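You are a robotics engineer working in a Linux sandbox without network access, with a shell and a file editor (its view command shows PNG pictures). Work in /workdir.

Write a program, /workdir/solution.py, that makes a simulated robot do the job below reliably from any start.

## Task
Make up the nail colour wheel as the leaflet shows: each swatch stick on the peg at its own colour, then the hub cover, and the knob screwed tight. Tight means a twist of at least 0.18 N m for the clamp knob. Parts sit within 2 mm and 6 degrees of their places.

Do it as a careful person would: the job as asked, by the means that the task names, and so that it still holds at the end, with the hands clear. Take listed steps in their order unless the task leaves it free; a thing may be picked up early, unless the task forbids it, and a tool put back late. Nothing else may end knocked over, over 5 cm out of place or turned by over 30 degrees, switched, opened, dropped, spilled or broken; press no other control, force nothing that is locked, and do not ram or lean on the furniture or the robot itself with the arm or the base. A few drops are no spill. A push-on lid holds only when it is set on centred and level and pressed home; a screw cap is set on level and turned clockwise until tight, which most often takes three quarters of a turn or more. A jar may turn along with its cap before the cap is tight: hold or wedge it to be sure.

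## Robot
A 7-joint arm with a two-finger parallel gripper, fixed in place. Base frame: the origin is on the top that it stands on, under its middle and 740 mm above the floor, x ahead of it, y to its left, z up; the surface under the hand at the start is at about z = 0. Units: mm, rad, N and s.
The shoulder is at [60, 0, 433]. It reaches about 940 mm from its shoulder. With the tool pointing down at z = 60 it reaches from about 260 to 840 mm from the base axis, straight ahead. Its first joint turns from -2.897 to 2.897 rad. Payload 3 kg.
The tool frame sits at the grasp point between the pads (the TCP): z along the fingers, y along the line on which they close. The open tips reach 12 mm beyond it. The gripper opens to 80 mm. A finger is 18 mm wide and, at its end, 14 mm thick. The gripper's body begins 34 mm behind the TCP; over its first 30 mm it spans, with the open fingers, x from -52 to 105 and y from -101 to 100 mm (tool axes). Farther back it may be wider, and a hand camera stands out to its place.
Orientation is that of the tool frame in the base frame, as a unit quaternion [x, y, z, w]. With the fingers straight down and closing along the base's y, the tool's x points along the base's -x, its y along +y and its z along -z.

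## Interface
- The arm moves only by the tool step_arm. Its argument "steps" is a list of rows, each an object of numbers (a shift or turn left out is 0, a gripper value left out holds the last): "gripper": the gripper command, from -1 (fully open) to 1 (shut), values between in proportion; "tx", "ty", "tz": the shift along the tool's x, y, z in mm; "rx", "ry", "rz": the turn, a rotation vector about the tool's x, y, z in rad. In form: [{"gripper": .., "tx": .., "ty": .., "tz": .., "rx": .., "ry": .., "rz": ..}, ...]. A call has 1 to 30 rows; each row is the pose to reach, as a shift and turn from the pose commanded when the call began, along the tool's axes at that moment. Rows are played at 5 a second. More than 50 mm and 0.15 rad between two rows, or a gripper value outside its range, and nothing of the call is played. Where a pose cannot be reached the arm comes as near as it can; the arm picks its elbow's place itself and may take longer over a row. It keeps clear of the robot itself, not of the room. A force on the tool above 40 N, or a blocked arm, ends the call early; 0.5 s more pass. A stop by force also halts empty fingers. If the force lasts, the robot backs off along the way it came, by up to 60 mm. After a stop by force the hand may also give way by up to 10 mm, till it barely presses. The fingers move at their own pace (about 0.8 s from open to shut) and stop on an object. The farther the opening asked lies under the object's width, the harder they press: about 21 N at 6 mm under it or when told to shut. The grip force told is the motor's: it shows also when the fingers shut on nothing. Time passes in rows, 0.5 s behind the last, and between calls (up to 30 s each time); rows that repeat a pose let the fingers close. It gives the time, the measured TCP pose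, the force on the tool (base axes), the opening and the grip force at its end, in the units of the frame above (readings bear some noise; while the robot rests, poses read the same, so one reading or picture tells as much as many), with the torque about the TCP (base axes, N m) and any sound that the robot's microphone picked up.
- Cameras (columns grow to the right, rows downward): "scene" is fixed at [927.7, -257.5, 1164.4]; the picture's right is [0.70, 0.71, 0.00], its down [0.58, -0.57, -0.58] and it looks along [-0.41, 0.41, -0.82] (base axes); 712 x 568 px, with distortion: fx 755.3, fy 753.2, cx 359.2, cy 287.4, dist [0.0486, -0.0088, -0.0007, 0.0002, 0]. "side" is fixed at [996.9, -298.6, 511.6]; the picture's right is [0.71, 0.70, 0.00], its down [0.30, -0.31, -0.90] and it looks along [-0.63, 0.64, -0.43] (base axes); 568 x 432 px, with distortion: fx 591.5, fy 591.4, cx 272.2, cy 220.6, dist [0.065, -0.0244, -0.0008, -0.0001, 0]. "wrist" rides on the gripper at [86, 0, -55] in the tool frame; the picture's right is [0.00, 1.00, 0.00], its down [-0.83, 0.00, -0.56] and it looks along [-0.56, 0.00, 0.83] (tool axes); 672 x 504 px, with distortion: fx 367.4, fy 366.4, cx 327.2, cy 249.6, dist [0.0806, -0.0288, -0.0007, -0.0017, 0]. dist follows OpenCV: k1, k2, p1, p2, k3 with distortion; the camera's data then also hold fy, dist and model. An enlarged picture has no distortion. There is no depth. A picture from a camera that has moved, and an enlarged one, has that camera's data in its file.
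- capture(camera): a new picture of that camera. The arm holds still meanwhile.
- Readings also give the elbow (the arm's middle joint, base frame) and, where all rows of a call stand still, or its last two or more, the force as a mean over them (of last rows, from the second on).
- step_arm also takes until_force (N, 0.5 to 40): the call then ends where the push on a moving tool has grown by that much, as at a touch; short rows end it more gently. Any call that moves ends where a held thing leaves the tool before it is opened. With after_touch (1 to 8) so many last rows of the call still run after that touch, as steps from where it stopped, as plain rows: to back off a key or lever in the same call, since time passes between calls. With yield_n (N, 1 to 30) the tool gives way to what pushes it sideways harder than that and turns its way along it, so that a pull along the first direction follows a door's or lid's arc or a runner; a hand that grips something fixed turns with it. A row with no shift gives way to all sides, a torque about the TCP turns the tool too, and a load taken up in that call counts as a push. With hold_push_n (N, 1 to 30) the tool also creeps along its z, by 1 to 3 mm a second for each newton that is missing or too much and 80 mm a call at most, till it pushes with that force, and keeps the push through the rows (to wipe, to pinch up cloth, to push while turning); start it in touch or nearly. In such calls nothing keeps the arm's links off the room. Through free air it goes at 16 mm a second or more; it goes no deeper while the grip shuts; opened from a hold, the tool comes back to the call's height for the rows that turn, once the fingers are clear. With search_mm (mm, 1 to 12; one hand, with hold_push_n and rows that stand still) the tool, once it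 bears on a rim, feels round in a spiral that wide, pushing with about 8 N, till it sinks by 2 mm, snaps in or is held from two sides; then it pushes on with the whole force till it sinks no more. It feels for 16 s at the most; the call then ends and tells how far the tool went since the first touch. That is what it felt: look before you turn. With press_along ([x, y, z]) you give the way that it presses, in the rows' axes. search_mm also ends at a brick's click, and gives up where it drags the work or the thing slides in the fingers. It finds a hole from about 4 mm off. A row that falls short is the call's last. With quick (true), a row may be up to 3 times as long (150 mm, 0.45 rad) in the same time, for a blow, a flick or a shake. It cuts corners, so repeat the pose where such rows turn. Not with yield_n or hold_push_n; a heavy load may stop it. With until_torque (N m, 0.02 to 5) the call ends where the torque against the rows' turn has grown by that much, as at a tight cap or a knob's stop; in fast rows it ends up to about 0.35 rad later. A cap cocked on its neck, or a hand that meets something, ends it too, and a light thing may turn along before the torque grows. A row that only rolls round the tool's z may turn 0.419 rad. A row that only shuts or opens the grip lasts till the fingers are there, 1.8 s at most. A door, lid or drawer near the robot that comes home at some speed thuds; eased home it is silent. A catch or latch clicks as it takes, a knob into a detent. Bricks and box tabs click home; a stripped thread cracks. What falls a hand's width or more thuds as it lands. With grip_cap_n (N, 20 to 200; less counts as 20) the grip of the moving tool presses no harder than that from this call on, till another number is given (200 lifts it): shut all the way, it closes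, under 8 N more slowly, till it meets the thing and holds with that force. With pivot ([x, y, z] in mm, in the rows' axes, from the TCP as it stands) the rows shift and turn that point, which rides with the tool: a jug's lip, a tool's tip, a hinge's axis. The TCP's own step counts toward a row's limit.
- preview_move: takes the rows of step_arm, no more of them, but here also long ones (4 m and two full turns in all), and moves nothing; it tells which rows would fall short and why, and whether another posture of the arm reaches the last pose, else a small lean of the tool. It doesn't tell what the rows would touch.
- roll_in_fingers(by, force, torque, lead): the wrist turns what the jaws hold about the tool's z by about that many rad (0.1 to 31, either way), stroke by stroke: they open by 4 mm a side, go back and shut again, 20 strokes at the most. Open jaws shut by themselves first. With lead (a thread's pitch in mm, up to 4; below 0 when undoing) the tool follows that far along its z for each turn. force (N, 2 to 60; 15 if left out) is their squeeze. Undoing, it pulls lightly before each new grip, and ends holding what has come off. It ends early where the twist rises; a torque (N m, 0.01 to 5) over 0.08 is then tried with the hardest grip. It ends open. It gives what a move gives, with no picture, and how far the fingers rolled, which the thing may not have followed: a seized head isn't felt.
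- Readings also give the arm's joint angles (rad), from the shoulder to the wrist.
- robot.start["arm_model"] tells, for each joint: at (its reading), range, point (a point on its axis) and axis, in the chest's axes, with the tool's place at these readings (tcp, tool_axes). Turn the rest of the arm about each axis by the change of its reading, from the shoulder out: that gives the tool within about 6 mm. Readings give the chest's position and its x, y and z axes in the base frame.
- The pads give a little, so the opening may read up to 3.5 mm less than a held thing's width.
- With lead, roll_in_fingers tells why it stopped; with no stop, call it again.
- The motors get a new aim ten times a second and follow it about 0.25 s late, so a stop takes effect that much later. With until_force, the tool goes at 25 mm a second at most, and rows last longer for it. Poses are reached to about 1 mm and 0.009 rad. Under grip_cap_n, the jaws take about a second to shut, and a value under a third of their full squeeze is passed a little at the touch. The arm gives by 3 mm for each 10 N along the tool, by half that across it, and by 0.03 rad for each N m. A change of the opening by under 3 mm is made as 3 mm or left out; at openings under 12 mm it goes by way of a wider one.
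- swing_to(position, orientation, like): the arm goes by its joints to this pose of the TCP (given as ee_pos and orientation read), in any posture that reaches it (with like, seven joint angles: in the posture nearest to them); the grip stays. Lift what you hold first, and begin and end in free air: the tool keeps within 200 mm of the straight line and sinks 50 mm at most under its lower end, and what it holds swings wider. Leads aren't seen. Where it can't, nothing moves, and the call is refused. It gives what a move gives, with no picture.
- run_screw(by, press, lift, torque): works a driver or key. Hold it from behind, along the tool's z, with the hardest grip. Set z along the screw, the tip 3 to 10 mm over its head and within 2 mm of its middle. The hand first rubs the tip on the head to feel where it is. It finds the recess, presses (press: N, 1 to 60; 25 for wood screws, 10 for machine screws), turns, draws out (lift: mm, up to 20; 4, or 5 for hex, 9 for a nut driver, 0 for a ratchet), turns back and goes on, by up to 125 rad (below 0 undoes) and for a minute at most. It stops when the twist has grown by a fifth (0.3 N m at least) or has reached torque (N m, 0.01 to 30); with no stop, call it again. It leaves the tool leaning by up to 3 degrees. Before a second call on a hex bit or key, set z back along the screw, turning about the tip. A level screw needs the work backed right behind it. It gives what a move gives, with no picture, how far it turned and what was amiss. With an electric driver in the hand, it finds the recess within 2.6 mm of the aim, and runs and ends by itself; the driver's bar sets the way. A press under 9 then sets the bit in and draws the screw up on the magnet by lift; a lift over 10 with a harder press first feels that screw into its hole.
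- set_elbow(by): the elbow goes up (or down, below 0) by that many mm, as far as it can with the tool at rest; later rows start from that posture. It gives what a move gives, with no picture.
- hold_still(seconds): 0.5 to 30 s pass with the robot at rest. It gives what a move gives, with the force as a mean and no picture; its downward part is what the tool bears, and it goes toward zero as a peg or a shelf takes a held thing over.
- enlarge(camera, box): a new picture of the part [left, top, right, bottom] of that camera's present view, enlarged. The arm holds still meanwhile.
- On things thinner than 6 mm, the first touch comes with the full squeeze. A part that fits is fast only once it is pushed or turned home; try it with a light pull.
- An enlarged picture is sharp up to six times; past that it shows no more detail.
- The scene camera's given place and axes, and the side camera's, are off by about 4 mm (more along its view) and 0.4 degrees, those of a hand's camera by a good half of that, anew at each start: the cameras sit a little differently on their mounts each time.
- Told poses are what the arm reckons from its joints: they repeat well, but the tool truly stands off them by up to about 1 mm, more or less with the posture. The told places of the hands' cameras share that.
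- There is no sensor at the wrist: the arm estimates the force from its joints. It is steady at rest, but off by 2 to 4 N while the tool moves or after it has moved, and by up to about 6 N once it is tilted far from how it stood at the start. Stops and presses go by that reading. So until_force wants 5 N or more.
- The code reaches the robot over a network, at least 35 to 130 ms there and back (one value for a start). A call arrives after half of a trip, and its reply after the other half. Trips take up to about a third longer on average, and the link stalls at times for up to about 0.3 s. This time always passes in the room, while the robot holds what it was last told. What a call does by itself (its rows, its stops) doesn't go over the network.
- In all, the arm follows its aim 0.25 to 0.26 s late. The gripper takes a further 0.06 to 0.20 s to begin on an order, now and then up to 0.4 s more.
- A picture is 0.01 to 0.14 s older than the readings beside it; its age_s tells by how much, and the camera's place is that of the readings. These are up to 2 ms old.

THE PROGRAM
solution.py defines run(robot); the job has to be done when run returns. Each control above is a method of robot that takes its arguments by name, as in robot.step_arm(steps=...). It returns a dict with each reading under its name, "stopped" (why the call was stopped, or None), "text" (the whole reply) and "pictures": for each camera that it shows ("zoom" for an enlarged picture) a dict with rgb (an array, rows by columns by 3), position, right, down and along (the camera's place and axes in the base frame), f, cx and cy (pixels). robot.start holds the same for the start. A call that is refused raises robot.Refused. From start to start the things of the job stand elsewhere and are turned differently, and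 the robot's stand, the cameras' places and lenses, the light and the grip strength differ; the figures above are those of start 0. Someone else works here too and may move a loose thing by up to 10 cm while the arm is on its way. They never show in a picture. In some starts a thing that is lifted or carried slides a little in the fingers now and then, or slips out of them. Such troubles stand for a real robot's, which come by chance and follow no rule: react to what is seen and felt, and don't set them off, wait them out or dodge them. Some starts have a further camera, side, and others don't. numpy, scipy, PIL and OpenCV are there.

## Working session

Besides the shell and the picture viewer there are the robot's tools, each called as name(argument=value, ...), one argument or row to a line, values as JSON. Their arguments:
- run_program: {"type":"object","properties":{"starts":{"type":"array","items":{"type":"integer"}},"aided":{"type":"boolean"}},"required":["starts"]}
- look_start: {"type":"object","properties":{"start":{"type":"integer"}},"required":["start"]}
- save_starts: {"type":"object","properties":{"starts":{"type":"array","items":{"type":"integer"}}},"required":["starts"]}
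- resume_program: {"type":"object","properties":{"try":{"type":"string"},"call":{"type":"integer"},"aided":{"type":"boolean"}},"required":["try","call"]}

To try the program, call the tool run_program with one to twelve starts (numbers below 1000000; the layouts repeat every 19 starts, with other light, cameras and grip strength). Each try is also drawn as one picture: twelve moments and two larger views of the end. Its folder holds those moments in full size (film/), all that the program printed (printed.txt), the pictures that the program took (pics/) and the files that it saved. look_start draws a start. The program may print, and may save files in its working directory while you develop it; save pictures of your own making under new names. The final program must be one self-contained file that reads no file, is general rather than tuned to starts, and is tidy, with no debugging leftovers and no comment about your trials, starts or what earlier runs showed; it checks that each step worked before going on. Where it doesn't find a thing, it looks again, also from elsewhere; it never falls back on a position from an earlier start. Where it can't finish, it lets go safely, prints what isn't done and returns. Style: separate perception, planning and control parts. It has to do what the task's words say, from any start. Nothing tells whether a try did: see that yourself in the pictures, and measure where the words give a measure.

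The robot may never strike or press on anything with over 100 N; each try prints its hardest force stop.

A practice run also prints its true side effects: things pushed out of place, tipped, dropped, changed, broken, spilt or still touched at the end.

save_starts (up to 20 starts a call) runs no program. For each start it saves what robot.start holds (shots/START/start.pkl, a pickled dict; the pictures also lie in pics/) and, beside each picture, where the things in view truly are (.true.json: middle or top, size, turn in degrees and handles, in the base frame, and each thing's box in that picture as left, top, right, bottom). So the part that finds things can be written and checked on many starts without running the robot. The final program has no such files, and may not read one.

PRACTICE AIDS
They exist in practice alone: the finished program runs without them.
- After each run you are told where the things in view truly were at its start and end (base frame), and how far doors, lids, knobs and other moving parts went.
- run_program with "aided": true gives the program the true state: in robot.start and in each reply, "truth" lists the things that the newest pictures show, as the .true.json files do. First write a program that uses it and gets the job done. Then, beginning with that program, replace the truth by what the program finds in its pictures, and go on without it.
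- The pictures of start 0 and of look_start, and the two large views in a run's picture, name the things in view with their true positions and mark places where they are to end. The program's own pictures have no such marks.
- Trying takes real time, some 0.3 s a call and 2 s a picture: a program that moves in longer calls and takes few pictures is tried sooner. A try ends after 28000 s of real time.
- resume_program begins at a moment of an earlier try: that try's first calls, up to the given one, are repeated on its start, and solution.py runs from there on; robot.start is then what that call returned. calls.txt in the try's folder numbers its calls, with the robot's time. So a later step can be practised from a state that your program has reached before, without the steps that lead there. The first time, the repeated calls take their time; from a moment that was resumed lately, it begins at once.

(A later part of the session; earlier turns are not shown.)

```bash
cd /workdir && cat src/p0_head.py src/p1_see.py
```

```text
"""Makes up the nail colour wheel: twelve swatch sticks, the hub cover, the clamp knob.

The file has four parts: the product's and the hand's dimensions, perception, planning and
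control. Lengths are in mm, angles in rad. A thing's pose is a 4 x 4 matrix in the base frame.
"""
from copy import copy
from dataclasses import dataclass, field, replace
from itertools import islice, product

import cv2
import numpy as np
from scipy.ndimage import gaussian_filter1d
from scipy.optimize import least_squares
from scipy.spatial.transform import Rotation

# ======================================================================================
# Dimensions
# ======================================================================================

# The colours in the leaflet's order, which runs clockwise round the wheel, with their
# brightness (red, green, blue) as a share of the white plastic's.
COLOURS = {
    "red": (0.82, 0.14, 0.18), "orange": (1.03, 0.50, 0.14), "yellow": (1.03, 0.92, 0.15),
    "green": (0.22, 0.66, 0.32), "teal": (0.15, 0.72, 0.75), "blue": (0.15, 0.27, 0.88),
    "purple": (0.45, 0.22, 0.72), "pink": (0.98, 0.58, 0.75), "brown": (0.42, 0.24, 0.17),
    "black": (0.16, 0.17, 0.17), "grey": (0.54, 0.57, 0.62), "white": (1.0, 1.0, 1.0),
}
SECTOR = 2 * np.pi / len(COLOURS)

# Wheel: origin under its middle, x through the red sector.
WHEEL_RADIUS = 83.0
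FLOOR_Z, SEAT_Z, TAB_TOP, PEG_TOP, POST_TOP = 9.0, 21.7, 27.5, 29.2, 60.5
HUB_RADIUS, RIM_INNER, RIM_OUTER, PEG_CIRCLE, POST_RADIUS = 41.0, 74.0, 80.0, 31.0, 4.0
DIVIDER_HALF_ANGLE = 0.0258
BEVEL = 0.3

# Stick: origin in the middle of the hole on the upper face, x towards the nail.
BAR_END, BAR_HALF_WIDTH, BAR_THICKNESS, HOLE_RADIUS = -5.75, 4.96, 4.0, 2.35
NAIL_ROOT, NAIL_TIP = 51.7, 83.0
NAIL_MIDDLE, NAIL_AXES = np.array([60.9, 0.0, -2.7]), np.array([22.6, 8.73, 5.6])

# Cover and knob: origin in the middle of the top.
COVER_HEIGHT, COVER_RADIUS, BOSS_HEIGHT, BOSS_RADIUS, BORE_RADIUS = 20.8, 40.1, 13.5, 14.0, 4.4
KNOB_HEIGHT, KNOB_RADIUS, KNOB_GRIP_HEIGHT, COLLAR_RADIUS = 19.7, 15.9, 13.2, 10.5
THREAD_PITCH, THREAD_TRAVEL, TIGHT_TORQUE = 1.25, 7.0, 0.18

# Parts boards. A stick lies on two rails, which leave this stretch of it free.
BOARD_TOP, RAIL_TOP, BETWEEN_RAILS = 20.0, 31.0, (5.0, 47.5)

# Hand, in the tool frame.
FULL_OPENING, TIP, PAD, PALM, FINGER_HALF_WIDTH, FINGER_THICKNESS = 80.0, 12.0, 6.0, -34.0, 9.0, 14.0
CAMERA_PLACE, CAMERA_AXIS = np.array([86.0, 0.0, -55.0]), np.array([-0.56, 0.0, 0.83])
HAND_SURFACE = np.array([*product((-20.0, 20.0), np.linspace(-101.0, 101.0, 21), (-36.0, -50.0, -65.0, -80.0)),
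                         *product((-54.0, -30.0), (-15.0, 0.0, 15.0), (-40.0, -60.0, -80.0)),
                         *((x, y, z) for x, z in ((73.0, -60.0), (84.0, -52.0), (94.0, -44.0), (106.0, -62.0))
                           for y in (-15.0, 0.0, 15.0))])

# Arm, and the plate that it is bolted to, in the base frame.
SHOULDER = np.array([60.0, 0.0, 433.0])
WRIST_BEHIND, WRIST_ASIDE, WRIST_MIDDLE = 207.0, 88.0, -0.785
PLATE_LOW, PLATE_HIGH = np.array([-195.0, -130.0, 66.0]), np.array([150.0, 218.0, 100.0])


# ======================================================================================
# Geometry
# ======================================================================================

def frame(position=(0.0, 0.0, 0.0), turn=(0.0, 0.0, 0.0)):
    """The pose with this position and rotation vector."""
    pose = np.eye(4)
    pose[:3, :3] = cv2.Rodrigues(np.array(turn, float))[0]
    pose[:3, 3] = position
    return pose


def level(position, yaw=0.0):
    return frame(position, (0.0, 0.0, yaw))


def raised(pose, by):
    return frame((0, 0, by)) @ pose


def at_height(pose, z):
    return raised(pose, z - pose[2, 3])


def apply(pose, points):
    return np.asarray(points, float) @ pose[:3, :3].T + pose[:3, 3]


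def inverse(pose):
    return np.linalg.inv(pose)


def heading(pose):
    return float(np.arctan2(pose[1, 0], pose[0, 0]))


def tilt(pose):
    return float(np.arccos(np.clip(pose[2, 2], -1.0, 1.0)))


def wrap(angle):
    return (angle + np.pi) % (2 * np.pi) - np.pi


def unit(angle):
    angle = np.asarray(angle, float)
    return np.stack([np.cos(angle), np.sin(angle), np.zeros_like(angle)], -1)


def apart(a, b):
    """The distance of two points as seen from above."""
    return float(np.hypot(a[0] - b[0], a[1] - b[1]))


def difference(a, b):
    """The shift and the rotation vector that lead from one pose to another, in the first's axes."""
    change = inverse(a) @ b
    return np.r_[change[:3, 3], Rotation.from_matrix(change[:3, :3]).as_rotvec()]


def close(a, b, distance, angle):
    change = difference(a, b)
    return np.linalg.norm(change[:3]) <= distance and np.linalg.norm(change[3:]) <= angle


def crossing(eye, points, z):
    """Where the lines of sight to some points pass a height."""
    share = (z - points[..., 2:]) / np.maximum(eye[2] - points[..., 2:], 1.0)
    return points + (eye - points) * np.clip(share, 0.0, 1.0)


def off_plate(points):
    """The shortest way from the arm's plate to each of the points."""
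    return points - np.clip(points, PLATE_LOW, PLATE_HIGH)


def behind_plate(eye, points):
    return np.any([~off_plate(crossing(eye, points, z))[..., :2].any(-1) for z in (PLATE_LOW[2], PLATE_HIGH[2])], 0)


def corners(low, high):
    return np.array(list(product(*zip(low, high))), float)


def cylinder(radius, low, high):
    ring = radius * unit(np.linspace(0, 2 * np.pi, 24, endpoint=False))
    return np.vstack([ring + [0, 0, low], ring + [0, 0, high]])


def hand_pose(position, yaw, lean=0.0, roll=0.0):
    """The tool pointing down with its camera looking along `yaw`; `lean` lowers the camera."""
    return level(position, yaw) @ frame(turn=(roll, 0, 0)) @ frame(turn=(0, np.pi - lean, 0))


def tipped(held, angle):
    """A pose in the tool frame, turned about the line between the pads' middles."""
    return frame((0, 0, PAD)) @ frame(turn=(0, angle, 0)) @ frame((0, 0, -PAD)) @ held


def fingers(opening):
    """The corners of the two fingers in the tool frame."""
    gap = opening / 2
    tip = corners((-FINGER_HALF_WIDTH, gap, -6.0), (FINGER_HALF_WIDTH, gap + FINGER_THICKNESS, TIP))
    root = corners((-11.0, gap, PALM), (11.0, gap + 30.0, PALM))
    return [np.vstack([tip, root]) * [1, side, 1] for side in (-1, 1)]


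def solids(name, pose):
    """A part as convex solids, given by their corners."""
    if name == "cover":
        pieces = [cylinder(COVER_RADIUS, -COVER_HEIGHT, -BOSS_HEIGHT), cylinder(BOSS_RADIUS, -BOSS_HEIGHT, 0.0)]
    elif name == "knob":
        pieces = [cylinder(KNOB_RADIUS, -KNOB_HEIGHT, 0.0)]
    else:
        pieces = [corners((BAR_END, -BAR_HALF_WIDTH, -BAR_THICKNESS), (NAIL_ROOT, BAR_HALF_WIDTH, 0.0)),
                  corners((NAIL_ROOT, -NAIL_AXES[1], -BAR_THICKNESS), (NAIL_TIP, NAIL_AXES[1], 2.0))]
    return [apply(pose, piece) for piece in pieces]


def post_solid(wheel):
    return apply(wheel, cylinder(POST_RADIUS, SEAT_Z, POST_TOP))


def seat(wheel, name):
    """The pose in which a part is to end."""
    if name in COLOURS:
        turn = -SECTOR * list(COLOURS).index(name)
        return wheel @ level(PEG_CIRCLE * unit(turn) + [0, 0, SEAT_Z + BAR_THICKNESS], turn)
    return wheel @ frame((0, 0, SEAT_Z + BAR_THICKNESS + COVER_HEIGHT + KNOB_HEIGHT * (name == "knob")))


# ======================================================================================
# Perception
# ======================================================================================

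class View:
    """A picture with its camera. `mount` corrects the camera's told pose."""

    def __init__(self, picture, mount=np.eye(4)):
        self.image = np.asarray(picture["rgb"], np.float32)
        axes = np.column_stack([picture["right"], picture["down"], picture["along"]])
        self.told = frame(picture["position"], Rotation.from_matrix(axes).as_rotvec())
        self.pose = self.told @ mount
        self.focal = np.array([picture["f"], picture.get("fy", picture["f"])], float)
        self.centre = np.array([picture["cx"], picture["cy"]], float)
        self.distortion = np.array(picture.get("dist", np.zeros(5)), float)
        self.clear = np.zeros(self.image.shape[:2], np.uint8)
        self.clear[3:-3, 3:-3] = 1

    @property
    def eye(self):
        return self.pose[:3, 3]

    def project(self, points):
        local = (np.asarray(points, float) - self.eye) @ self.pose[:3, :3]
        depth = np.maximum(local[..., 2], 1.0)
        x, y = local[..., 0] / depth, local[..., 1] / depth
        k1, k2, p1, p2, k3 = self.distortion
        r2 = np.minimum(x * x + y * y, 2.5)
        gain = 1 + r2 * (k1 + r2 * (k2 + r2 * k3))
        bent = np.stack([x * gain + 2 * p1 * x * y + p2 * (r2 + 2 * x * x),
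                         y * gain + 2 * p2 * x * y + p1 * (r2 + 2 * y * y)], -1)
        return np.clip(bent * self.focal + self.centre, -2e4, 2e4)

    def pixels_per_mm(self, points):
        return self.focal[0] / np.maximum((points - self.eye) @ self.pose[:3, 2], 1.0)

    def sample(self, pixels, layer=None):
        """The values of the picture, or of a layer of its size, at these pixels."""
        layer = self.image if layer is None else layer
        grid = np.atleast_2d(pixels[..., 0]), np.atleast_2d(pixels[..., 1])
        values = cv2.remap(layer, *(g.astype(np.float32) for g in grid), cv2.INTER_LINEAR)
        return values.reshape(pixels.shape[:-1] + layer.shape[2:])

    def shows(self, points):
        return (self.sample(self.project(points), self.clear) > 0) & ~behind_plate(self.eye, points)

    def colour(self, points):
        """The median colour of those of the points that are in sight, or None."""
        seen = self.shows(points)
        return np.median(self.sample(self.project(points))[seen], axis=0) if seen.sum() > 2 else None

    def without(self, bodies, margin=1.0):
        """This view with what lies behind some convex solids masked out."""
        view = copy(self)
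        view.clear = self.clear.copy()
        for points in bodies:
            outline = cv2.convexHull(np.round(self.project(points)).astype(np.int32))
            width = min(margin * self.pixels_per_mm(points.mean(0)), 20.0)
            cv2.fillConvexPoly(view.clear, outline, 0)
            cv2.polylines(view.clear, [outline], True, 0, int(2 * width) + 1)
        return view

    def from_above(self, middle, half, height, step):
        """The square round `middle` on a level plane: its points, colours and mask of sight."""
        line = np.arange(-half, half + step / 2, step)
        x, y = np.meshgrid(middle[0] + line, middle[1] + line)
        points = np.stack([x, y, np.full_like(x, height)], -1)
        pixels = self.project(points)
        blur = 0.4 * step * self.pixels_per_mm(points.mean((0, 1)))
        smooth = cv2.GaussianBlur(self.image, (0, 0), float(np.clip(blur, 0.3, 4.0)))
        return points, self.sample(pixels, smooth), self.sample(pixels, self.clear)


@dataclass
class Edges:
    """Points on a thing's edges, in its own frame. `outward` points across the edge;
    `sign` is 1 where the inner side is the brighter one, -1 the darker one, 0 either."""
    point: np.ndarray
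    tangent: np.ndarray
    outward: np.ndarray
    sign: np.ndarray
    feature: np.ndarray

    @staticmethod
    def of(feature, point, tangent, outward, sign, keep=True):
        point = np.asarray(point, float)
        count = len(point)
        edges = Edges(point, np.broadcast_to(tangent, point.shape), np.broadcast_to(outward, point.shape),
                      np.full(count, sign), np.full(count, feature, "U12"))
        return edges[np.broadcast_to(keep, count)]

    @staticmethod
    def join(pieces):
        return Edges(*map(np.concatenate, zip(*(vars(piece).values() for piece in pieces))))

    def __getitem__(self, keep):
        return Edges(*(column[keep] for column in vars(self).values()))


def circle_edges(feature, eye, radius, z, sign, count, facing=(-1.0, 1.0)):
    """A level circle, or the part whose outer side faces the eye within the given cosines."""
    outward = unit((np.arange(count) + 0.5) * 2 * np.pi / count)
    point = radius * outward + [0, 0, z]
    sight = eye - point
    cosine = np.sum(sight * outward, 1) / np.linalg.norm(sight, axis=1)
    return Edges.of(feature, point, np.cross([0, 0, 1], outward), outward, sign,
                    (cosine >= facing[0]) & (cosine <= facing[1]))


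def sight_radius(eye, points, z):
    """How far from the axis the lines of sight to some points pass at a height."""
    passing = points + (eye - points) * (z - points[:, 2:]) / (eye[2] - points[:, 2:])
    return np.hypot(passing[:, 0], passing[:, 1])


def wheel_edges(eye):
    pieces = [circle_edges("hub", eye, HUB_RADIUS - BEVEL / 2, SEAT_Z - BEVEL, 1, 120, (-1, -0.03)),
              circle_edges("rim", eye, RIM_INNER, SEAT_Z - BEVEL, -1, 120, (0.05, 1)),
              circle_edges("rim", eye, RIM_OUTER - BEVEL / 2, SEAT_Z - BEVEL, 0, 120, (-1, -0.3))]
    for index, side in product(range(len(COLOURS)), (-1, 1)):
        along = unit((index + 0.5) * SECTOR + side * DIVIDER_HALF_ANGLE)
        point = np.arange(43.0, 71.0, 3.0)[:, None] * along + [0, 0, FLOOR_Z]
        radius = sight_radius(eye, point, SEAT_Z)
        pieces.append(Edges.of("divider", point, along, side * np.cross([0, 0, 1], along), 1,
                               (radius > HUB_RADIUS + 2) & (radius < RIM_INNER - 2)))
    return Edges.join(pieces)


def nail_edges(eye):
    """The outline of the nail's front, which is half of an ellipsoid."""
    pole = (eye - NAIL_MIDDLE) / NAIL_AXES
    size = np.linalg.norm(pole)
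    first = np.cross([1.0, 0.0, 0.0], pole)
    first /= np.linalg.norm(first)
    second = np.cross(pole / size, first)
    angle = np.linspace(0, 2 * np.pi, 40, endpoint=False)[:, None]
    ring = pole / size ** 2 + np.sqrt(1 - size ** -2) * (np.cos(angle) * first + np.sin(angle) * second)
    tangent = (np.cos(angle) * second - np.sin(angle) * first) * NAIL_AXES
    outward = ring / NAIL_AXES
    return Edges.of("nail", NAIL_MIDDLE + ring * NAIL_AXES, tangent / np.linalg.norm(tangent, axis=1)[:, None],
                    outward / np.linalg.norm(outward, axis=1)[:, None], 0, ring[:, 0] > -0.2)


def stick_edges(eye):
    across = np.linspace(-3.0, 3.0, 5)
    end_z = BEVEL - BAR_THICKNESS if eye[0] < BAR_END else 0.0
    pieces = [circle_edges("hole", eye, HOLE_RADIUS, 0.0, -1, 14), nail_edges(eye),
              Edges.of("end", [(BAR_END, y, end_z) for y in across], (0, 1, 0), (-1, 0, 0), 1),
              Edges.of("root", [(NAIL_ROOT, y, 0.0) for y in across], (0, 1, 0), (1, 0, 0), 0)]
    for side in (-1, 1):
        z = BEVEL - BAR_THICKNESS if side * eye[1] > BAR_HALF_WIDTH else 0.0
        points = [(x, side * BAR_HALF_WIDTH, z) for x in np.arange(-3.0, 46.0, 3.0)]
        pieces.append(Edges.of("side", points, (1, 0, 0), (0, side, 0), 1))
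< truncated lines 349-531 >
...     maps[index, 1] = cv2.dilate(aligned * inside, np.ones((3, 3), np.uint8))
    for index in range(directions):
        maps[index, -1] = maps[(index + directions // 2) % directions, 1]
        maps[index, 0] = np.maximum(maps[index, 1], maps[index, -1])
    return points, maps


def search_outline(view, shape, height, middle, half, count, step=1.25, directions=24):
    """Level poses, best first, at which a view shows a shape within a square of a level plane."""
    pad, tile = int(90 / step), int(shape.tile / step)
    points, maps = edge_maps(view, middle, half + pad * step, height, step, directions)
    best, best_yaw = np.zeros(points.shape[:2], np.float32), np.zeros(points.shape[:2])
    last = len(points) - pad
    for top, left, yaw in product(range(pad, last, tile), range(pad, last, tile), shape.yaws):
        bottom, right = min(top + tile, last), min(left + tile, last)
        centre = points[(top + bottom) // 2, (left + right) // 2]
        pose = level(centre, yaw) @ frame(-np.array(shape.middle))
        edges = shape.outline(apply(inverse(pose), view.eye))
        rays = apply(pose, edges.point) - view.eye
        on_plane = view.eye + rays * (height - view.eye[2]) / rays[:, 2:]
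        shifts = np.clip(np.round((on_plane - centre)[:, :2] / step), -pad, pad).astype(int)
        angles = np.arctan2(edges.outward[:, 1], edges.outward[:, 0]) + yaw
        indices = np.round(angles * directions / (2 * np.pi)).astype(int) % directions
        score = sum(maps[index, sign][top + y:bottom + y, left + x:right + x]
                    for (x, y), index, sign in zip(shifts, indices, edges.sign)) / len(shifts)
        best_yaw[top:bottom, left:right][score > best[top:bottom, left:right]] = yaw
        best[top:bottom, left:right] = np.maximum(best[top:bottom, left:right], score)
    return [level(points[spot], best_yaw[spot]) @ frame(-np.array(shape.middle))
            for spot in peaks(best, 0.3, int(11 / step), count)]


def peaks(score, least, spacing, count):
    """The places (row, column) of a map's highest separate peaks."""
    score, places = score.copy(), []
    while len(places) < count and score.max() > least:
        row, column = np.unravel_index(score.argmax(), score.shape)
        places.append((row, column))
        cv2.circle(score, (int(column), int(row)), spacing, 0.0, -1)
    return places


def tint(colours):
    """Brightness and two colour contrasts, on a scale on which the light only adds a constant."""
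    red, green, blue = np.moveaxis(np.log(np.asarray(colours, np.float32) + 0.12), -1, 0)
    return np.stack([0.25 * (red + green + blue), red - green, 0.5 * (red + green) - blue], -1)


def spot_wheel(view, middle=(300.0, 0.0), half=850.0, step=3.0):
    """The likeliest places of the ring of colours in a view, as (likeness, pose)."""
    points, colours, clear = view.from_above(middle, half, FLOOR_Z + 3, step)
    tints = tint(colours / max(np.percentile(view.image, 90), 1.0))
    line = np.arange(-round(RIM_INNER / step), round(RIM_INNER / step) + 1) * step
    x, y = np.meshgrid(line, line)
    ring = ((np.hypot(x, y) > HUB_RADIUS + 3) & (np.hypot(x, y) < RIM_INNER - 3)).astype(np.float32)
    mean_of = ring / ring.sum()
    variance = np.sum(cv2.filter2D(tints ** 2, -1, mean_of) - cv2.filter2D(tints, -1, mean_of) ** 2, -1)
    seen = cv2.filter2D(clear.astype(np.float32), -1, mean_of) > 0.6
    best, best_yaw = np.zeros(seen.shape, np.float32), np.zeros(seen.shape)
    for yaw in np.arange(0, 2 * np.pi, SECTOR / 3):
        sector = np.round((yaw - np.arctan2(y, x)) / SECTOR).astype(int) % len(COLOURS)
        pattern = tint(list(COLOURS.values()))[sector]
        pattern = pattern - np.sum(pattern * mean_of[..., None], (0, 1))
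        pattern /= np.sqrt(np.sum(pattern ** 2 * mean_of[..., None]))
        score = sum(cv2.filter2D(tints[..., k], -1, pattern[..., k] * mean_of) for k in range(3))
        score *= seen / np.sqrt(np.maximum(variance, 0) + 0.03)
        best_yaw[score > best] = yaw
        best = np.maximum(best, score)
    return [(float(best[spot]), level(points[spot] * [1, 1, 0], best_yaw[spot]))
            for spot in peaks(best, 0.55, int(60 / step), 3)]


def nearby(shift, turn=0.0, steps=4):
    """Level changes of pose on a grid of shifts and turns up to the given sizes."""
    shifts = np.linspace(-shift, shift, 2 * steps + 1)
    turns = np.linspace(-turn, turn, 5) if turn else [0.0]
    return [level((x, y, 0.0), yaw) for x, y, yaw in product(shifts, shifts, turns)]


def past_parts(view, wheel, seated):
    """The view without the wheel's post and the parts that are on the wheel."""
    return view.without([post_solid(wheel), *(solid for name in seated for solid in solids(name, seat(wheel, name)))])


def fit_empty_wheel(view, guess):
    """The wheel's fit in a view that shows all of it, from a rough guess."""
    spots = spot_wheel(view, guess[:2, 3], 150.0, 2.0)
    if not spots:
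        return Fit(guess)
    guess = best_nearby(past_parts(view, spots[0][1], []), wheel_edges, spots[0][1], nearby(5.0, 0.1), 1.0)
    return fit_pose([past_parts(view, guess, [])], wheel_edges, guess,
                    (4, 4, 3, 0.008, 0.008, 0.05), (3.0, 2.0, 1.2, 0.8))


def calibrate(sights):
    """The hand camera's mount, the wheel's pose and the misfit in mm, from pairs of the camera's
    told pose and the wheel's pose seen from it. The wheel stands level on the table."""
    start = level(sights[-1][1][:3, 3] * [1, 1, 0], heading(sights[-1][1]))
    spread = np.array([3, 3, 3, 0.005, 0.005, 0.005, 50, 50, 0.1])
    noise = np.array([0.25, 0.25, 0.25, 0.002, 0.002, 0.001])

    def poses(values):
        change = values * spread
        return frame(change[:3], change[3:6]), start @ level((*change[6:8], 0.0), change[8])

    def misfits(values):
        mount, wheel = poses(values)
        return np.array([difference(wheel, told @ mount @ inverse(told) @ seen) for told, seen in sights])

    best = least_squares(lambda values: np.r_[values, np.ravel(misfits(values) / noise)], np.zeros(9)).x
    return *poses(best), max(np.abs(misfits(best)[:, :3]).max(), np.abs(best[:6]).max() / 5)


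@dataclass(frozen=True)
class Shape:
    """What is needed to find one kind of loose part."""
    outline: callable
    thickness: float
    supports: tuple = (BOARD_TOP, 0.0)
    yaws: tuple = (0.0,)
    middle: tuple = (0.0, 0.0, 0.0)
    tile: float = 40.0
    least: float = 0.74
    play: tuple = (1.5, 0.5, 1.0, 0.01, 0.02, 0.0)


STICK = Shape(stick_edges, BAR_THICKNESS, supports=(RAIL_TOP, BOARD_TOP, 0.0), yaws=tuple(np.arange(72) * np.pi / 36),
              middle=(38.0, 0.0, 0.0), tile=300.0, play=(1.5, 0.5, 1.0, 0.03, 0.03, 0.01))
COVER = Shape(cover_edges, COVER_HEIGHT, least=0.7)
KNOB = Shape(knob_edges, KNOB_HEIGHT, least=0.8)
SHAPES = {**dict.fromkeys(COLOURS, STICK), "cover": COVER, "knob": KNOB}


def find_parts(view, shape, middle, half, count):
    """Fits of the parts of one shape that a view shows within a square, best first."""
    spread = (3.0, 3.0, 1.0, 0.0, 0.0, 0.08 if len(shape.yaws) > 1 else 0.0)
    fits = [fit_pose([view], shape.outline, guess, spread, (2.5, 1.5)) for support in shape.supports
            for guess in search_outline(view, shape, support + shape.thickness, middle, half, count)]
    found = {}
    for fit in sorted(fits, key=lambda fit: -fit.rating):
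        place = apply(fit.pose, shape.middle)
        pixel = view.project(place)
        if fit.rating >= shape.least and all(apart(pixel, other) > 12 * view.pixels_per_mm(place) for other in found):
            found[tuple(pixel)] = fit
    return list(found.values())


def colour_mismatch(view, pose):
    """How unlike each of the colours a stick's nail is, allowing for shade and gloss."""
    nail = view.colour(apply(pose, [(x, y, 2.0) for x in np.arange(55.0, 70.0, 2.0) for y in (-3.5, -1.2, 1.2, 3.5)]))
    bar = view.colour(apply(pose, [(x, y, 0.0) for x in np.arange(36.0, 49.0, 2.0) for y in (-2.0, 0.0, 2.0)]))
    if nail is None or bar is None:
        return {}
    paint = (np.array(list(COLOURS.values())) * [1.0, 1.04, 1.12]) ** 2.2
    mismatch = [np.linalg.norm((np.exp(shade) * (paint + gloss)) ** (1 / 2.2) - nail / (bar + 1), axis=1)
                + 0.06 * shade ** 2
                for shade, gloss in product(np.linspace(-1.8, 1.2, 21), (0.01, 0.025, 0.05, 0.08, 0.12))]
    return dict(zip(COLOURS, np.min(mismatch, axis=0)))


def may_be(view, pose, name):
    """Whether a stick's nail may have this colour."""
    mismatch = colour_mismatch(view, pose)
    return bool(mismatch) and mismatch[name] < min(mismatch.values()) + 0.1


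def sight_parts(view, shapes, middle, half):
    """What a view shows within a square, as (doubt, name, pose) for each name that a part may have."""
    sightings = []
    for shape in shapes:
        for fit in find_parts(view, shape, middle, half, 14 if shape is STICK else 3):
            names = (colour_mismatch(view, fit.pose) if shape is STICK
                     else {name: 0.0 for name in SHAPES if SHAPES[name] is shape})
            sightings += [(mismatch + 0.5 * (1 - fit.rating), name, fit.pose) for name, mismatch in names.items()]
    return sightings


def same_part(a, b):
    """Whether two sightings are of one part, though they may differ about its height."""
    return apart(a[:3, 3], b[:3, 3]) < 32 and abs(apply(inverse(a), b[:3, 3])[1]) < 14


def in_a_seat(pose, wheel, seated):
    return any(close(at_height(pose, 0.0), at_height(seat(wheel, name), 0.0), 10.0, 0.15) for name in seated)


def name_parts(sightings, last_known):
    """Gives each name to one part at most, the clearest cases first."""
    def doubt(sighting):
        value, name, pose = sighting
        return value - 0.12 * (name in last_known and same_part(last_known[name], pose))

    named = {}
    for sighting in sorted(sightings, key=doubt):
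        _, name, pose = sighting
        if doubt(sighting) < 0.3 and name not in named and not any(same_part(pose, other) for other in named.values()):
            named[name] = pose
    return named


def colours_agree(view, wheel):
    """Whether the colours in sight fit this turn of the wheel better than any other."""
    white, seen = max(np.percentile(view.image, 90), 1.0), {}
    for index in range(len(COLOURS)):
        colour = view.colour(apply(wheel, [radius * unit(side - index * SECTOR) + [0, 0, FLOOR_Z] for radius, side
                                           in product(np.arange(50.0, 68.0, 3.0), (-0.18, -0.15, 0.15, 0.18))]))
        if colour is not None:
            seen[index] = tint(colour / white)
    if len(seen) < 3:
        return False
    paints = tint(list(COLOURS.values()))
    unlike = [np.var(np.array(list(seen.values())) - np.roll(paints, turn, axis=0)[list(seen)], axis=0).sum()
              for turn in range(len(COLOURS))]
    return np.argmin(unlike) == 0


def track_wheel(view, guess, seated):
    """The wheel's pose near a guess, or None."""
    for shift in (0.0, 5.0, 14.0):
        pose = best_nearby(past_parts(view, guess, seated), wheel_edges, guess,
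                           nearby(shift, shift / 150, 6 if shift else 0), shift / 7)
        fit = fit_pose([past_parts(view, pose, seated)], wheel_edges, pose,
                       (2.0, 2.0, 0.5, 0.002, 0.002, 0.02), (2.0, 1.2, 0.7))
        if fit.bears_out(divider=0.6, rim=0.45) and colours_agree(past_parts(view, fit.pose, seated), fit.pose):
            return level(fit.pose[:3, 3], heading(fit.pose))
    return None


def find_wheel(view, guess, seated):
    """The wheel's pose, or None, where it may have been shifted and turned a good way from a guess."""
    rims = search_outline(view, Shape(only(wheel_edges, "hub", "rim"), 0.0, middle=(0.0, 0.0, SEAT_Z)),
                          SEAT_Z, guess[:2, 3], 130.0, 2)
    for place, turn in product([*rims, guess], sorted(np.arange(-6, 7) * 0.12, key=abs)):
        wheel = track_wheel(view, level(place[:3, 3], heading(guess) + turn), seated)
        if wheel is not None:
            return wheel
    return None


def identify(view, name, last_known):
    """The pose of a part in a close view of where it was last seen, or None."""
    shape = SHAPES[name]
    named = name_parts(sight_parts(view, [shape], apply(last_known[name], shape.middle), 60.0), last_known)
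    if name not in named:
        return None
    return fit_pose([view], shape.outline, named[name], (1.0, 1.0, 0.5, 0.0, 0.0, 0.02), (1.2, 0.7)).pose


def identify_askew(views, name, near, half):
    """The fit of a part that may lie tilted and at any height, from views that differ, or None."""
    shape = replace(SHAPES[name], outline=unsigned(SHAPES[name].outline))
    spread = (3.0, 3.0, 8.0, 0.1, 0.2, 0.08 if name in COLOURS else 0.0)
    fits = []
    for view, support in product(views, np.arange(0.0, 45.0, 7.0)):
        for guess in search_outline(view, shape, support + shape.thickness, near, half, 8):
            fit = fit_pose([view], shape.outline, guess, spread, (3.0, 2.0, 1.2))
            if fit.quality > 0.6 and (name not in COLOURS or may_be(view, fit.pose, name)):
                fits.append(fit_pose(views, shape.outline, fit.pose, spread, (4.0, 2.5, 1.5, 0.8)))
    return max((fit for fit in fits if fit.rating > 0.7), key=lambda fit: fit.evidence, default=None)


def fit_held(view, shape, hand, held):
    """The fit of a part in the fingers, where it may have slid down or tipped."""
    outline = unsigned(shape.outline)
    slides = [frame((0, 0, z)) for z in np.arange(-9.0, 4.0, 0.5)]
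    guesses = [best_nearby(view, outline, hand @ tipped(held, tip), slides, 0.5) for tip in np.linspace(-0.5, 0.5, 29)]
    stayed, *slipped = (fit_pose([view], outline, guess, shape.play, (1.5, 1.0, 0.6)) for guess in [hand @ held, *guesses])
    best = max(slipped, key=lambda fit: fit.evidence)
    return stayed if stayed.evidence > 0.93 * best.evidence else best


def fit_seated(views, name, wheel):
    """How well some views bear out that a part is in its seat."""
    outline = unsigned(only(stick_edges, "nail", "root", "side") if name in COLOURS else SHAPES[name].outline)
    return fit_pose(views, outline, seat(wheel, name), (0.4, 0.4, 0.3, 0.0, 0.0, 0.01), (1.2, 0.7))


def knob_gap(view, wheel):
    """How far above its seat the knob stands on the post, or None if it is not seen there.
    Only its top counts, since the cover mirrors its foot."""
    outline, place = unsigned(only(knob_edges, "top")), seat(wheel, "knob")
    fit = max((fit_pose([view], outline, raised(place, z), (0.2, 0.2, 1.5, 0.0, 0.0, 0.0), (1.5, 0.8))
               for z in np.arange(-1.0, 15.0, 1.5)), key=lambda fit: fit.evidence)
    return fit.pose[2, 3] - place[2, 3] if fit.quality > 0.6 else None


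def sits_right(view, name, wheel):
    if name == "knob":
        gap = knob_gap(view, wheel)
        return gap is not None and gap < THREAD_TRAVEL + 1.5
    return fit_seated([view.without([post_solid(wheel)])], name, wheel).quality > 0.7
```

```bash
cd /workdir && cat src/p2_plan.py src/p3_control.py
```

```text
# ======================================================================================
# Planning
# ======================================================================================

SURVEY_HEIGHT, CARRY_HEIGHT, APPROACH = 285.0, 100.0, 60.0
NEAREST_WRIST, EASY_WRIST, FARTHEST_WRIST = 219.0, 248.0, 712.0
GRIP_ALONG, GRIP_ABOVE, MOST_LEAN = 29.0, 4.0, 0.46
LONG_STROKE, SHORT_STROKE = 4.2, 1.2


def azimuth(position):
    return float(np.arctan2(position[1] - SHOULDER[1], position[0] - SHOULDER[0]))


def hand_yaw(pose):
    """The heading in which the hand's camera looks."""
    return heading(pose @ frame(turn=(0, np.pi, 0)))


def twist(pose, near=-WRIST_MIDDLE):
    """The hand's yaw against the arm's plane: about what the last joint turns back from zero."""
    return near + wrap(hand_yaw(pose) - azimuth(pose[:3, 3]) - near)


def interpolate(start, last_joint, goals, stride):
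    """Rows along straight lines. A large turn goes the way that keeps the last joint in its range."""
    poses, twisted = [], twist(start, -last_joint)
    for goal in goals:
        turn = wrap(hand_yaw(goal) - hand_yaw(start))
        twisted += turn - wrap(azimuth(goal[:3, 3]) - azimuth(start[:3, 3]))
        if abs(turn) > 0.3:
            turn, twisted = turn + twist(goal) - twisted, twist(goal)
        shift = goal[:3, 3] - start[:3, 3]
        rest = difference(start, level((0, 0, 0), -turn) @ goal)[3:]
        count = int(max(np.linalg.norm(shift) / stride, (abs(turn) + np.linalg.norm(rest)) / 0.135)) + 1
        for share in np.arange(1, count + 1) / count:
            pose = level((0, 0, 0), share * turn) @ start @ frame(turn=share * rest)
            pose[:3, 3] = start[:3, 3] + share * shift
            poses.append(pose)
        start = goal
    return poses


def looking_at(target, yaw, distance, lean=0.0):
    """The tool pose from which the camera has the target in the middle of its picture."""
    turned = hand_pose((0, 0, 0), yaw, lean)
    return frame(target - apply(turned, CAMERA_PLACE + distance * CAMERA_AXIS)) @ turned


def wrist_distance(pose):
    """How far from the shoulder the wrist is with the tool at this pose."""
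    offset = apply(pose, (0, 0, -WRIST_BEHIND)) - SHOULDER
    return float(np.hypot(offset @ pose[:3, 2], np.linalg.norm(offset @ pose[:3, :2]) - WRIST_ASIDE))


def within_reach(pose, least=EASY_WRIST):
    """The pose, shifted along its radius so that the wrist has room."""
    outward = unit(azimuth(pose[:3, 3]))
    shifted = (frame(side * shift * outward) @ pose for shift in np.arange(0.0, 600.0, 4.0) for side in (1, -1))
    return next((other for other in shifted if least <= wrist_distance(other) <= FARTHEST_WRIST), pose)


def aloft(pose, height=CARRY_HEIGHT):
    """The nearest pose in which the hand is above all things on the table."""
    return within_reach(at_height(pose, max(pose[2, 3], height)), NEAREST_WRIST)


def turning_place(wheel):
    """Where, over the wheel or next to it, the hand has room to turn at any height."""
    return within_reach(hand_pose((*wheel[:2, 3], SHOULDER[2] - WRIST_BEHIND), 0.0), EASY_WRIST - 6.0)[:2, 3]


def lookouts(position):
    """High poses from which the hand's camera sees the table all round."""
    yaws = np.clip(azimuth(position) + 0.7 * np.array([0, 1, 2, 1, 0, -1, -2, -3]), -1.6, 2.0)
    return [hand_pose(SHOULDER * [1, 1, 0] + 420.0 * unit(yaw) + [0, 0, 380.0], yaw, -0.3) for yaw in yaws]


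def sweep(position, count):
    """Evenly spread yaws, in an order that the last joint can follow at this position."""
    return azimuth(position) - WRIST_MIDDLE + (np.arange(count) - (count - 1) / 2) * 2 * np.pi / count


def backed(pose, by):
    """The tool pose drawn back along the fingers."""
    return pose @ frame((0, 0, -by))


def grip_width(name):
    return 2 * {"cover": BOSS_RADIUS, "knob": KNOB_RADIUS}.get(name, BAR_HALF_WIDTH)


def plain_grasp(name, part):
    """The tool pose that holds a part square: a stick by its bar, the camera towards the hole."""
    return part @ hand_pose({"cover": (0, 0, -0.3), "knob": (0, 0, -2.5)}.get(name, (GRIP_ALONG, 0, GRIP_ABOVE)), 0.0)


def opening_for(name, part, grasp):
    """The opening with which the fingers go down round a part."""
    along, across, _ = np.abs(part[:3, :3].T @ grasp[:3, 1]) if name in COLOURS else (0.0, 1.0, 0.0)
    return (grip_width(name) + 10.0 + 2 * FINGER_HALF_WIDTH * along) / across


def tip_clearance(name, part, grasp):
    """How far the open fingertips stay above the rails, the board or the cover's disc."""
    gap = opening_for(name, part, grasp) / 2
    tips = [(x, side * y, TIP) for x in np.linspace(-FINGER_HALF_WIDTH, FINGER_HALF_WIDTH, 4)
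            for y in (gap, gap + FINGER_THICKNESS) for side in (-1, 1)]
    x, _, z = apply(inverse(part) @ grasp, tips).T
    if name in COLOURS:
        free = (x > BETWEEN_RAILS[0]) & (x < BETWEEN_RAILS[1])
        return np.min(z + BAR_THICKNESS + (RAIL_TOP - BOARD_TOP) * free)
    return z.min() + (BOSS_HEIGHT if name == "cover" else KNOB_HEIGHT)


def has_room(pose):
    """Whether the hand stays above the rails and clear of the arm's plate."""
    points = apply(pose, HAND_SURFACE)
    return points[:, 2].min() > RAIL_TOP + 2.0 and np.linalg.norm(off_plate(points), axis=1).min() > 3.5


def slants(name, part):
    """Turns of the hand away from the plain grasp as (skew, roll, lean), the most harmless first.
    A stick rights itself against a skew or a roll as the fingers close; a lean stays."""
    steps = np.radians(np.arange(-40, 41, 5))
    if name in COLOURS:
        skews = {skew: 9 * abs(skew) + 10 * skew ** 2 for skew in steps}
    else:
        skews = {azimuth(part[:3, 3]) - heading(part) + step * np.pi / 6: 0.1 * abs(step) for step in range(-5, 7)}
    rolls = [0.0] if name == "cover" else steps[np.abs(steps) < 0.36]
    return sorted(product(skews, rolls, steps), key=lambda turn: skews[turn[0]] + 14 * abs(turn[1]) + 22 * abs(turn[2]))


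def grasps(name, part):
    """Tool poses that take a part, and on the way to which the camera sees it, the plainest first."""
    outline = np.vstack(solids(name, part))
    for skew, roll, lean in slants(name, part):
        grasp = plain_grasp(name, part) @ frame((0, 0, PAD), (0, 0, -skew)) @ frame(turn=(roll, 0, 0)) \
            @ frame(turn=(0, -lean, 0)) @ frame((0, 0, -PAD))
        rise = max(0.0, 1.1 - tip_clearance(name, part, grasp))
        grasp = raised(grasp, rise)
        if (rise < (2.0 if name in COLOURS else 4.5) and NEAREST_WRIST + 5.0 < wrist_distance(grasp) < FARTHEST_WRIST
                and all(has_room(backed(grasp, by)) for by in (0.0, 20.0, APPROACH))
                and behind_plate(apply(backed(grasp, APPROACH), CAMERA_PLACE), outline).mean() < 0.22):
            yield grasp


def lean_of(held):
    """By how much the hand must lower its camera to hold a part level."""
    return float(np.arctan2(-held[0, 2], -held[2, 2]))


def held_pose(name, part, hand):
    """How a part lies in the tool frame once the flat pads have closed on it and set it square."""
    x, _, z = apply(inverse(hand) @ plain_grasp(name, part), (0, 0, PAD))
    return frame((x, 0, z - PAD)) @ tipped(inverse(plain_grasp(name, np.eye(4))), lean_of(inverse(hand) @ part))


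def setting_down(name, place, held, yaw):
    """The tool pose that brings a held part to a place. A round part goes there with the hand at `yaw`."""
    if name not in COLOURS:
        place = level(place[:3, 3], yaw - hand_yaw(inverse(held)))
    return place @ inverse(held)


def placing(name, wheel, held):
    """The tool pose that puts a held part into its seat, or the knob on the end of its thread."""
    return setting_down(name, raised(seat(wheel, name), THREAD_TRAVEL * (name == "knob")), held, azimuth(wheel[:3, 3]))


def resting_place(name, homes, seated):
    """Of the places from which such parts were taken and which are free, the handiest."""
    free = [pose for owner, pose in homes.items() if SHAPES[owner] is SHAPES[name] and owner in (name, *seated)]
    return min(free, key=lambda pose: abs(apart(pose[:3, 3], SHOULDER) - 480.0))


def lifting(grasp):
    """The way out from a grasp. Next to the arm's plate it leads away from that before it leads up."""
    clear, away = backed(grasp, 20.0), off_plate(grasp[:3, 3]) * [1, 1, 0]
    distance = max(np.linalg.norm(away), 1.0)
    return clear, frame(45.0 * away / distance) @ clear if distance < 70.0 else backed(grasp, 55.0)


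def winding_grasp(wheel, gap):
    """The tool pose round the knob on its post, with the wrist wound back for a stroke."""
    place = seat(wheel, "knob")[:3, 3] + [0, 0, gap]
    return plain_grasp("knob", level(place, azimuth(place) - WRIST_MIDDLE + LONG_STROKE / 2))


# ======================================================================================
# Control
# ======================================================================================

class Trouble(Exception):
    """A step did not work."""


class Arm:
    """Moves the tool through poses, and takes pictures with the hand's camera."""

    ROWS_PER_CALL = 20

    def __init__(self, robot):
        self.robot = robot
        self.reading = robot.start
        self.aim = self.pose
        self.mount = np.eye(4)

    @property
    def pose(self):
        return frame(self.reading["ee_pos"], Rotation.from_quat(self.reading["orientation"]).as_rotvec())

    @property
    def opening(self):
        return self.reading["width"]

    @property
    def torque(self):
        return self.reading["ft_torque"][2]

    @property
    def twist(self):
        return twist(self.aim, -self.reading["joint angles"][6])

    def rows(self, poses, opening=None):
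        """The rows for these poses. Past half a turn, the rotation vector goes on growing."""
        grip = {} if opening is None else {"gripper": 1 - 2 * float(opening) / FULL_OPENING}
        rows, before = [], np.zeros(3)
        for pose in poses:
            shift, turn = np.split(difference(self.aim, pose), 2)
            if np.linalg.norm(turn - before) > np.pi:
                turn = turn * (1 - 2 * np.pi / np.linalg.norm(turn))
            rows.append(dict(zip(("tx", "ty", "tz", "rx", "ry", "rz"), np.r_[shift, turn].tolist()), **grip))
            before = turn
        return rows

    def path(self, goals, stride):
        return interpolate(self.aim, self.reading["joint angles"][6], goals, stride)

    def note(self, reading, aim):
        """Keeps track of the commanded pose, from which rows count. Tells whether the tool is at `aim`."""
        self.reading = reading
        error = difference(aim, self.pose)
        arrived = not reading["stopped"] and close(aim, self.pose, 2.5, 0.03)
        shift_gain = 0.2 if arrived else 1.0
        turn_gain = 0.1 if np.linalg.norm(error[3:]) < 0.012 else 1.0
        self.aim = aim @ frame(shift_gain * error[:3], turn_gain * error[3:])
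        return arrived

    def reaches(self, *goals):
        poses = self.path(goals, 60.0)
        poses = [poses[i] for i in np.unique(np.linspace(0, len(poses) - 1, 30).round().astype(int))]
        try:
            return "every row is in reach" in self.robot.preview_move(steps=self.rows(poses))["text"]
        except self.robot.Refused:
            return False

    def move(self, *goals, opening=None, stride=40.0, **guards):
        """Goes through the poses in straight lines. Tells whether nothing stopped the tool."""
        poses = self.path(goals, stride)
        for first in range(0, max(len(poses) - 1, 1), self.ROWS_PER_CALL):
            part = poses[first:first + self.ROWS_PER_CALL + 1]
            self.note(self.robot.step_arm(steps=self.rows(part + part[-1:], opening), **guards), part[-1])
            if self.reading["stopped"] or not close(part[-1], self.pose, 15.0, 0.12):
                return False
        return True

    def go(self, *goals, **options):
        """A move that has to arrive."""
        for way in (goals, goals[-1:], goals[-1:]):
            if not self.move(*way, **options):
                break
            if close(goals[-1], self.pose, 2.5, 0.03):
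                return
        raise Trouble("the arm did not get there: " + (self.reading["stopped"] or "out of reach"))

    def grip(self, opening):
        """Opens or shuts the fingers. A stop by force halts them, so they are then told again."""
        for _ in range(3):
            self.note(self.robot.step_arm(steps=self.rows([self.aim] * 2, opening)), self.aim)
            if not self.reading["stopped"]:
                return

    def holds(self, width):
        return abs(self.opening + 1.0 - width) < 2.5

    def roll(self, by, rate, pitch=0.0, **guards):
        """Turns the tool clockwise about its axis, `rate` rad a row, following a thread of this pitch."""
        count = int(abs(by) / rate) + 1
        poses = [self.aim @ frame((0, 0, pitch * turn / (2 * np.pi)), (0, 0, turn))
                 for turn in by * np.arange(1, count + 1) / count]
        return self.note(self.robot.step_arm(steps=self.rows(poses + poses[-1:]), **guards), poses[-1])

    def bear_down(self, push):
        self.note(self.robot.step_arm(steps=self.rows([self.aim] * 4), hold_push_n=push), self.aim)

    def feel(self, push, width):
        """Presses straight down and feels round in a spiral until the held part sinks."""
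        down = (-self.aim[2, :3]).tolist()
        self.note(self.robot.step_arm(steps=self.rows([self.aim] * 5), hold_push_n=push, search_mm=width,
                                      press_along=down), self.aim)

    def raise_elbow(self):
        self.note(self.robot.set_elbow(by=400.0), self.aim)

    def look(self):
        """A picture of the hand's camera, with the fingers masked out."""
        view = View(self.robot.capture(camera="wrist")["pictures"]["wrist"], self.mount)
        return view.without([apply(self.pose, finger) for finger in fingers(self.opening)], 0.3)
```

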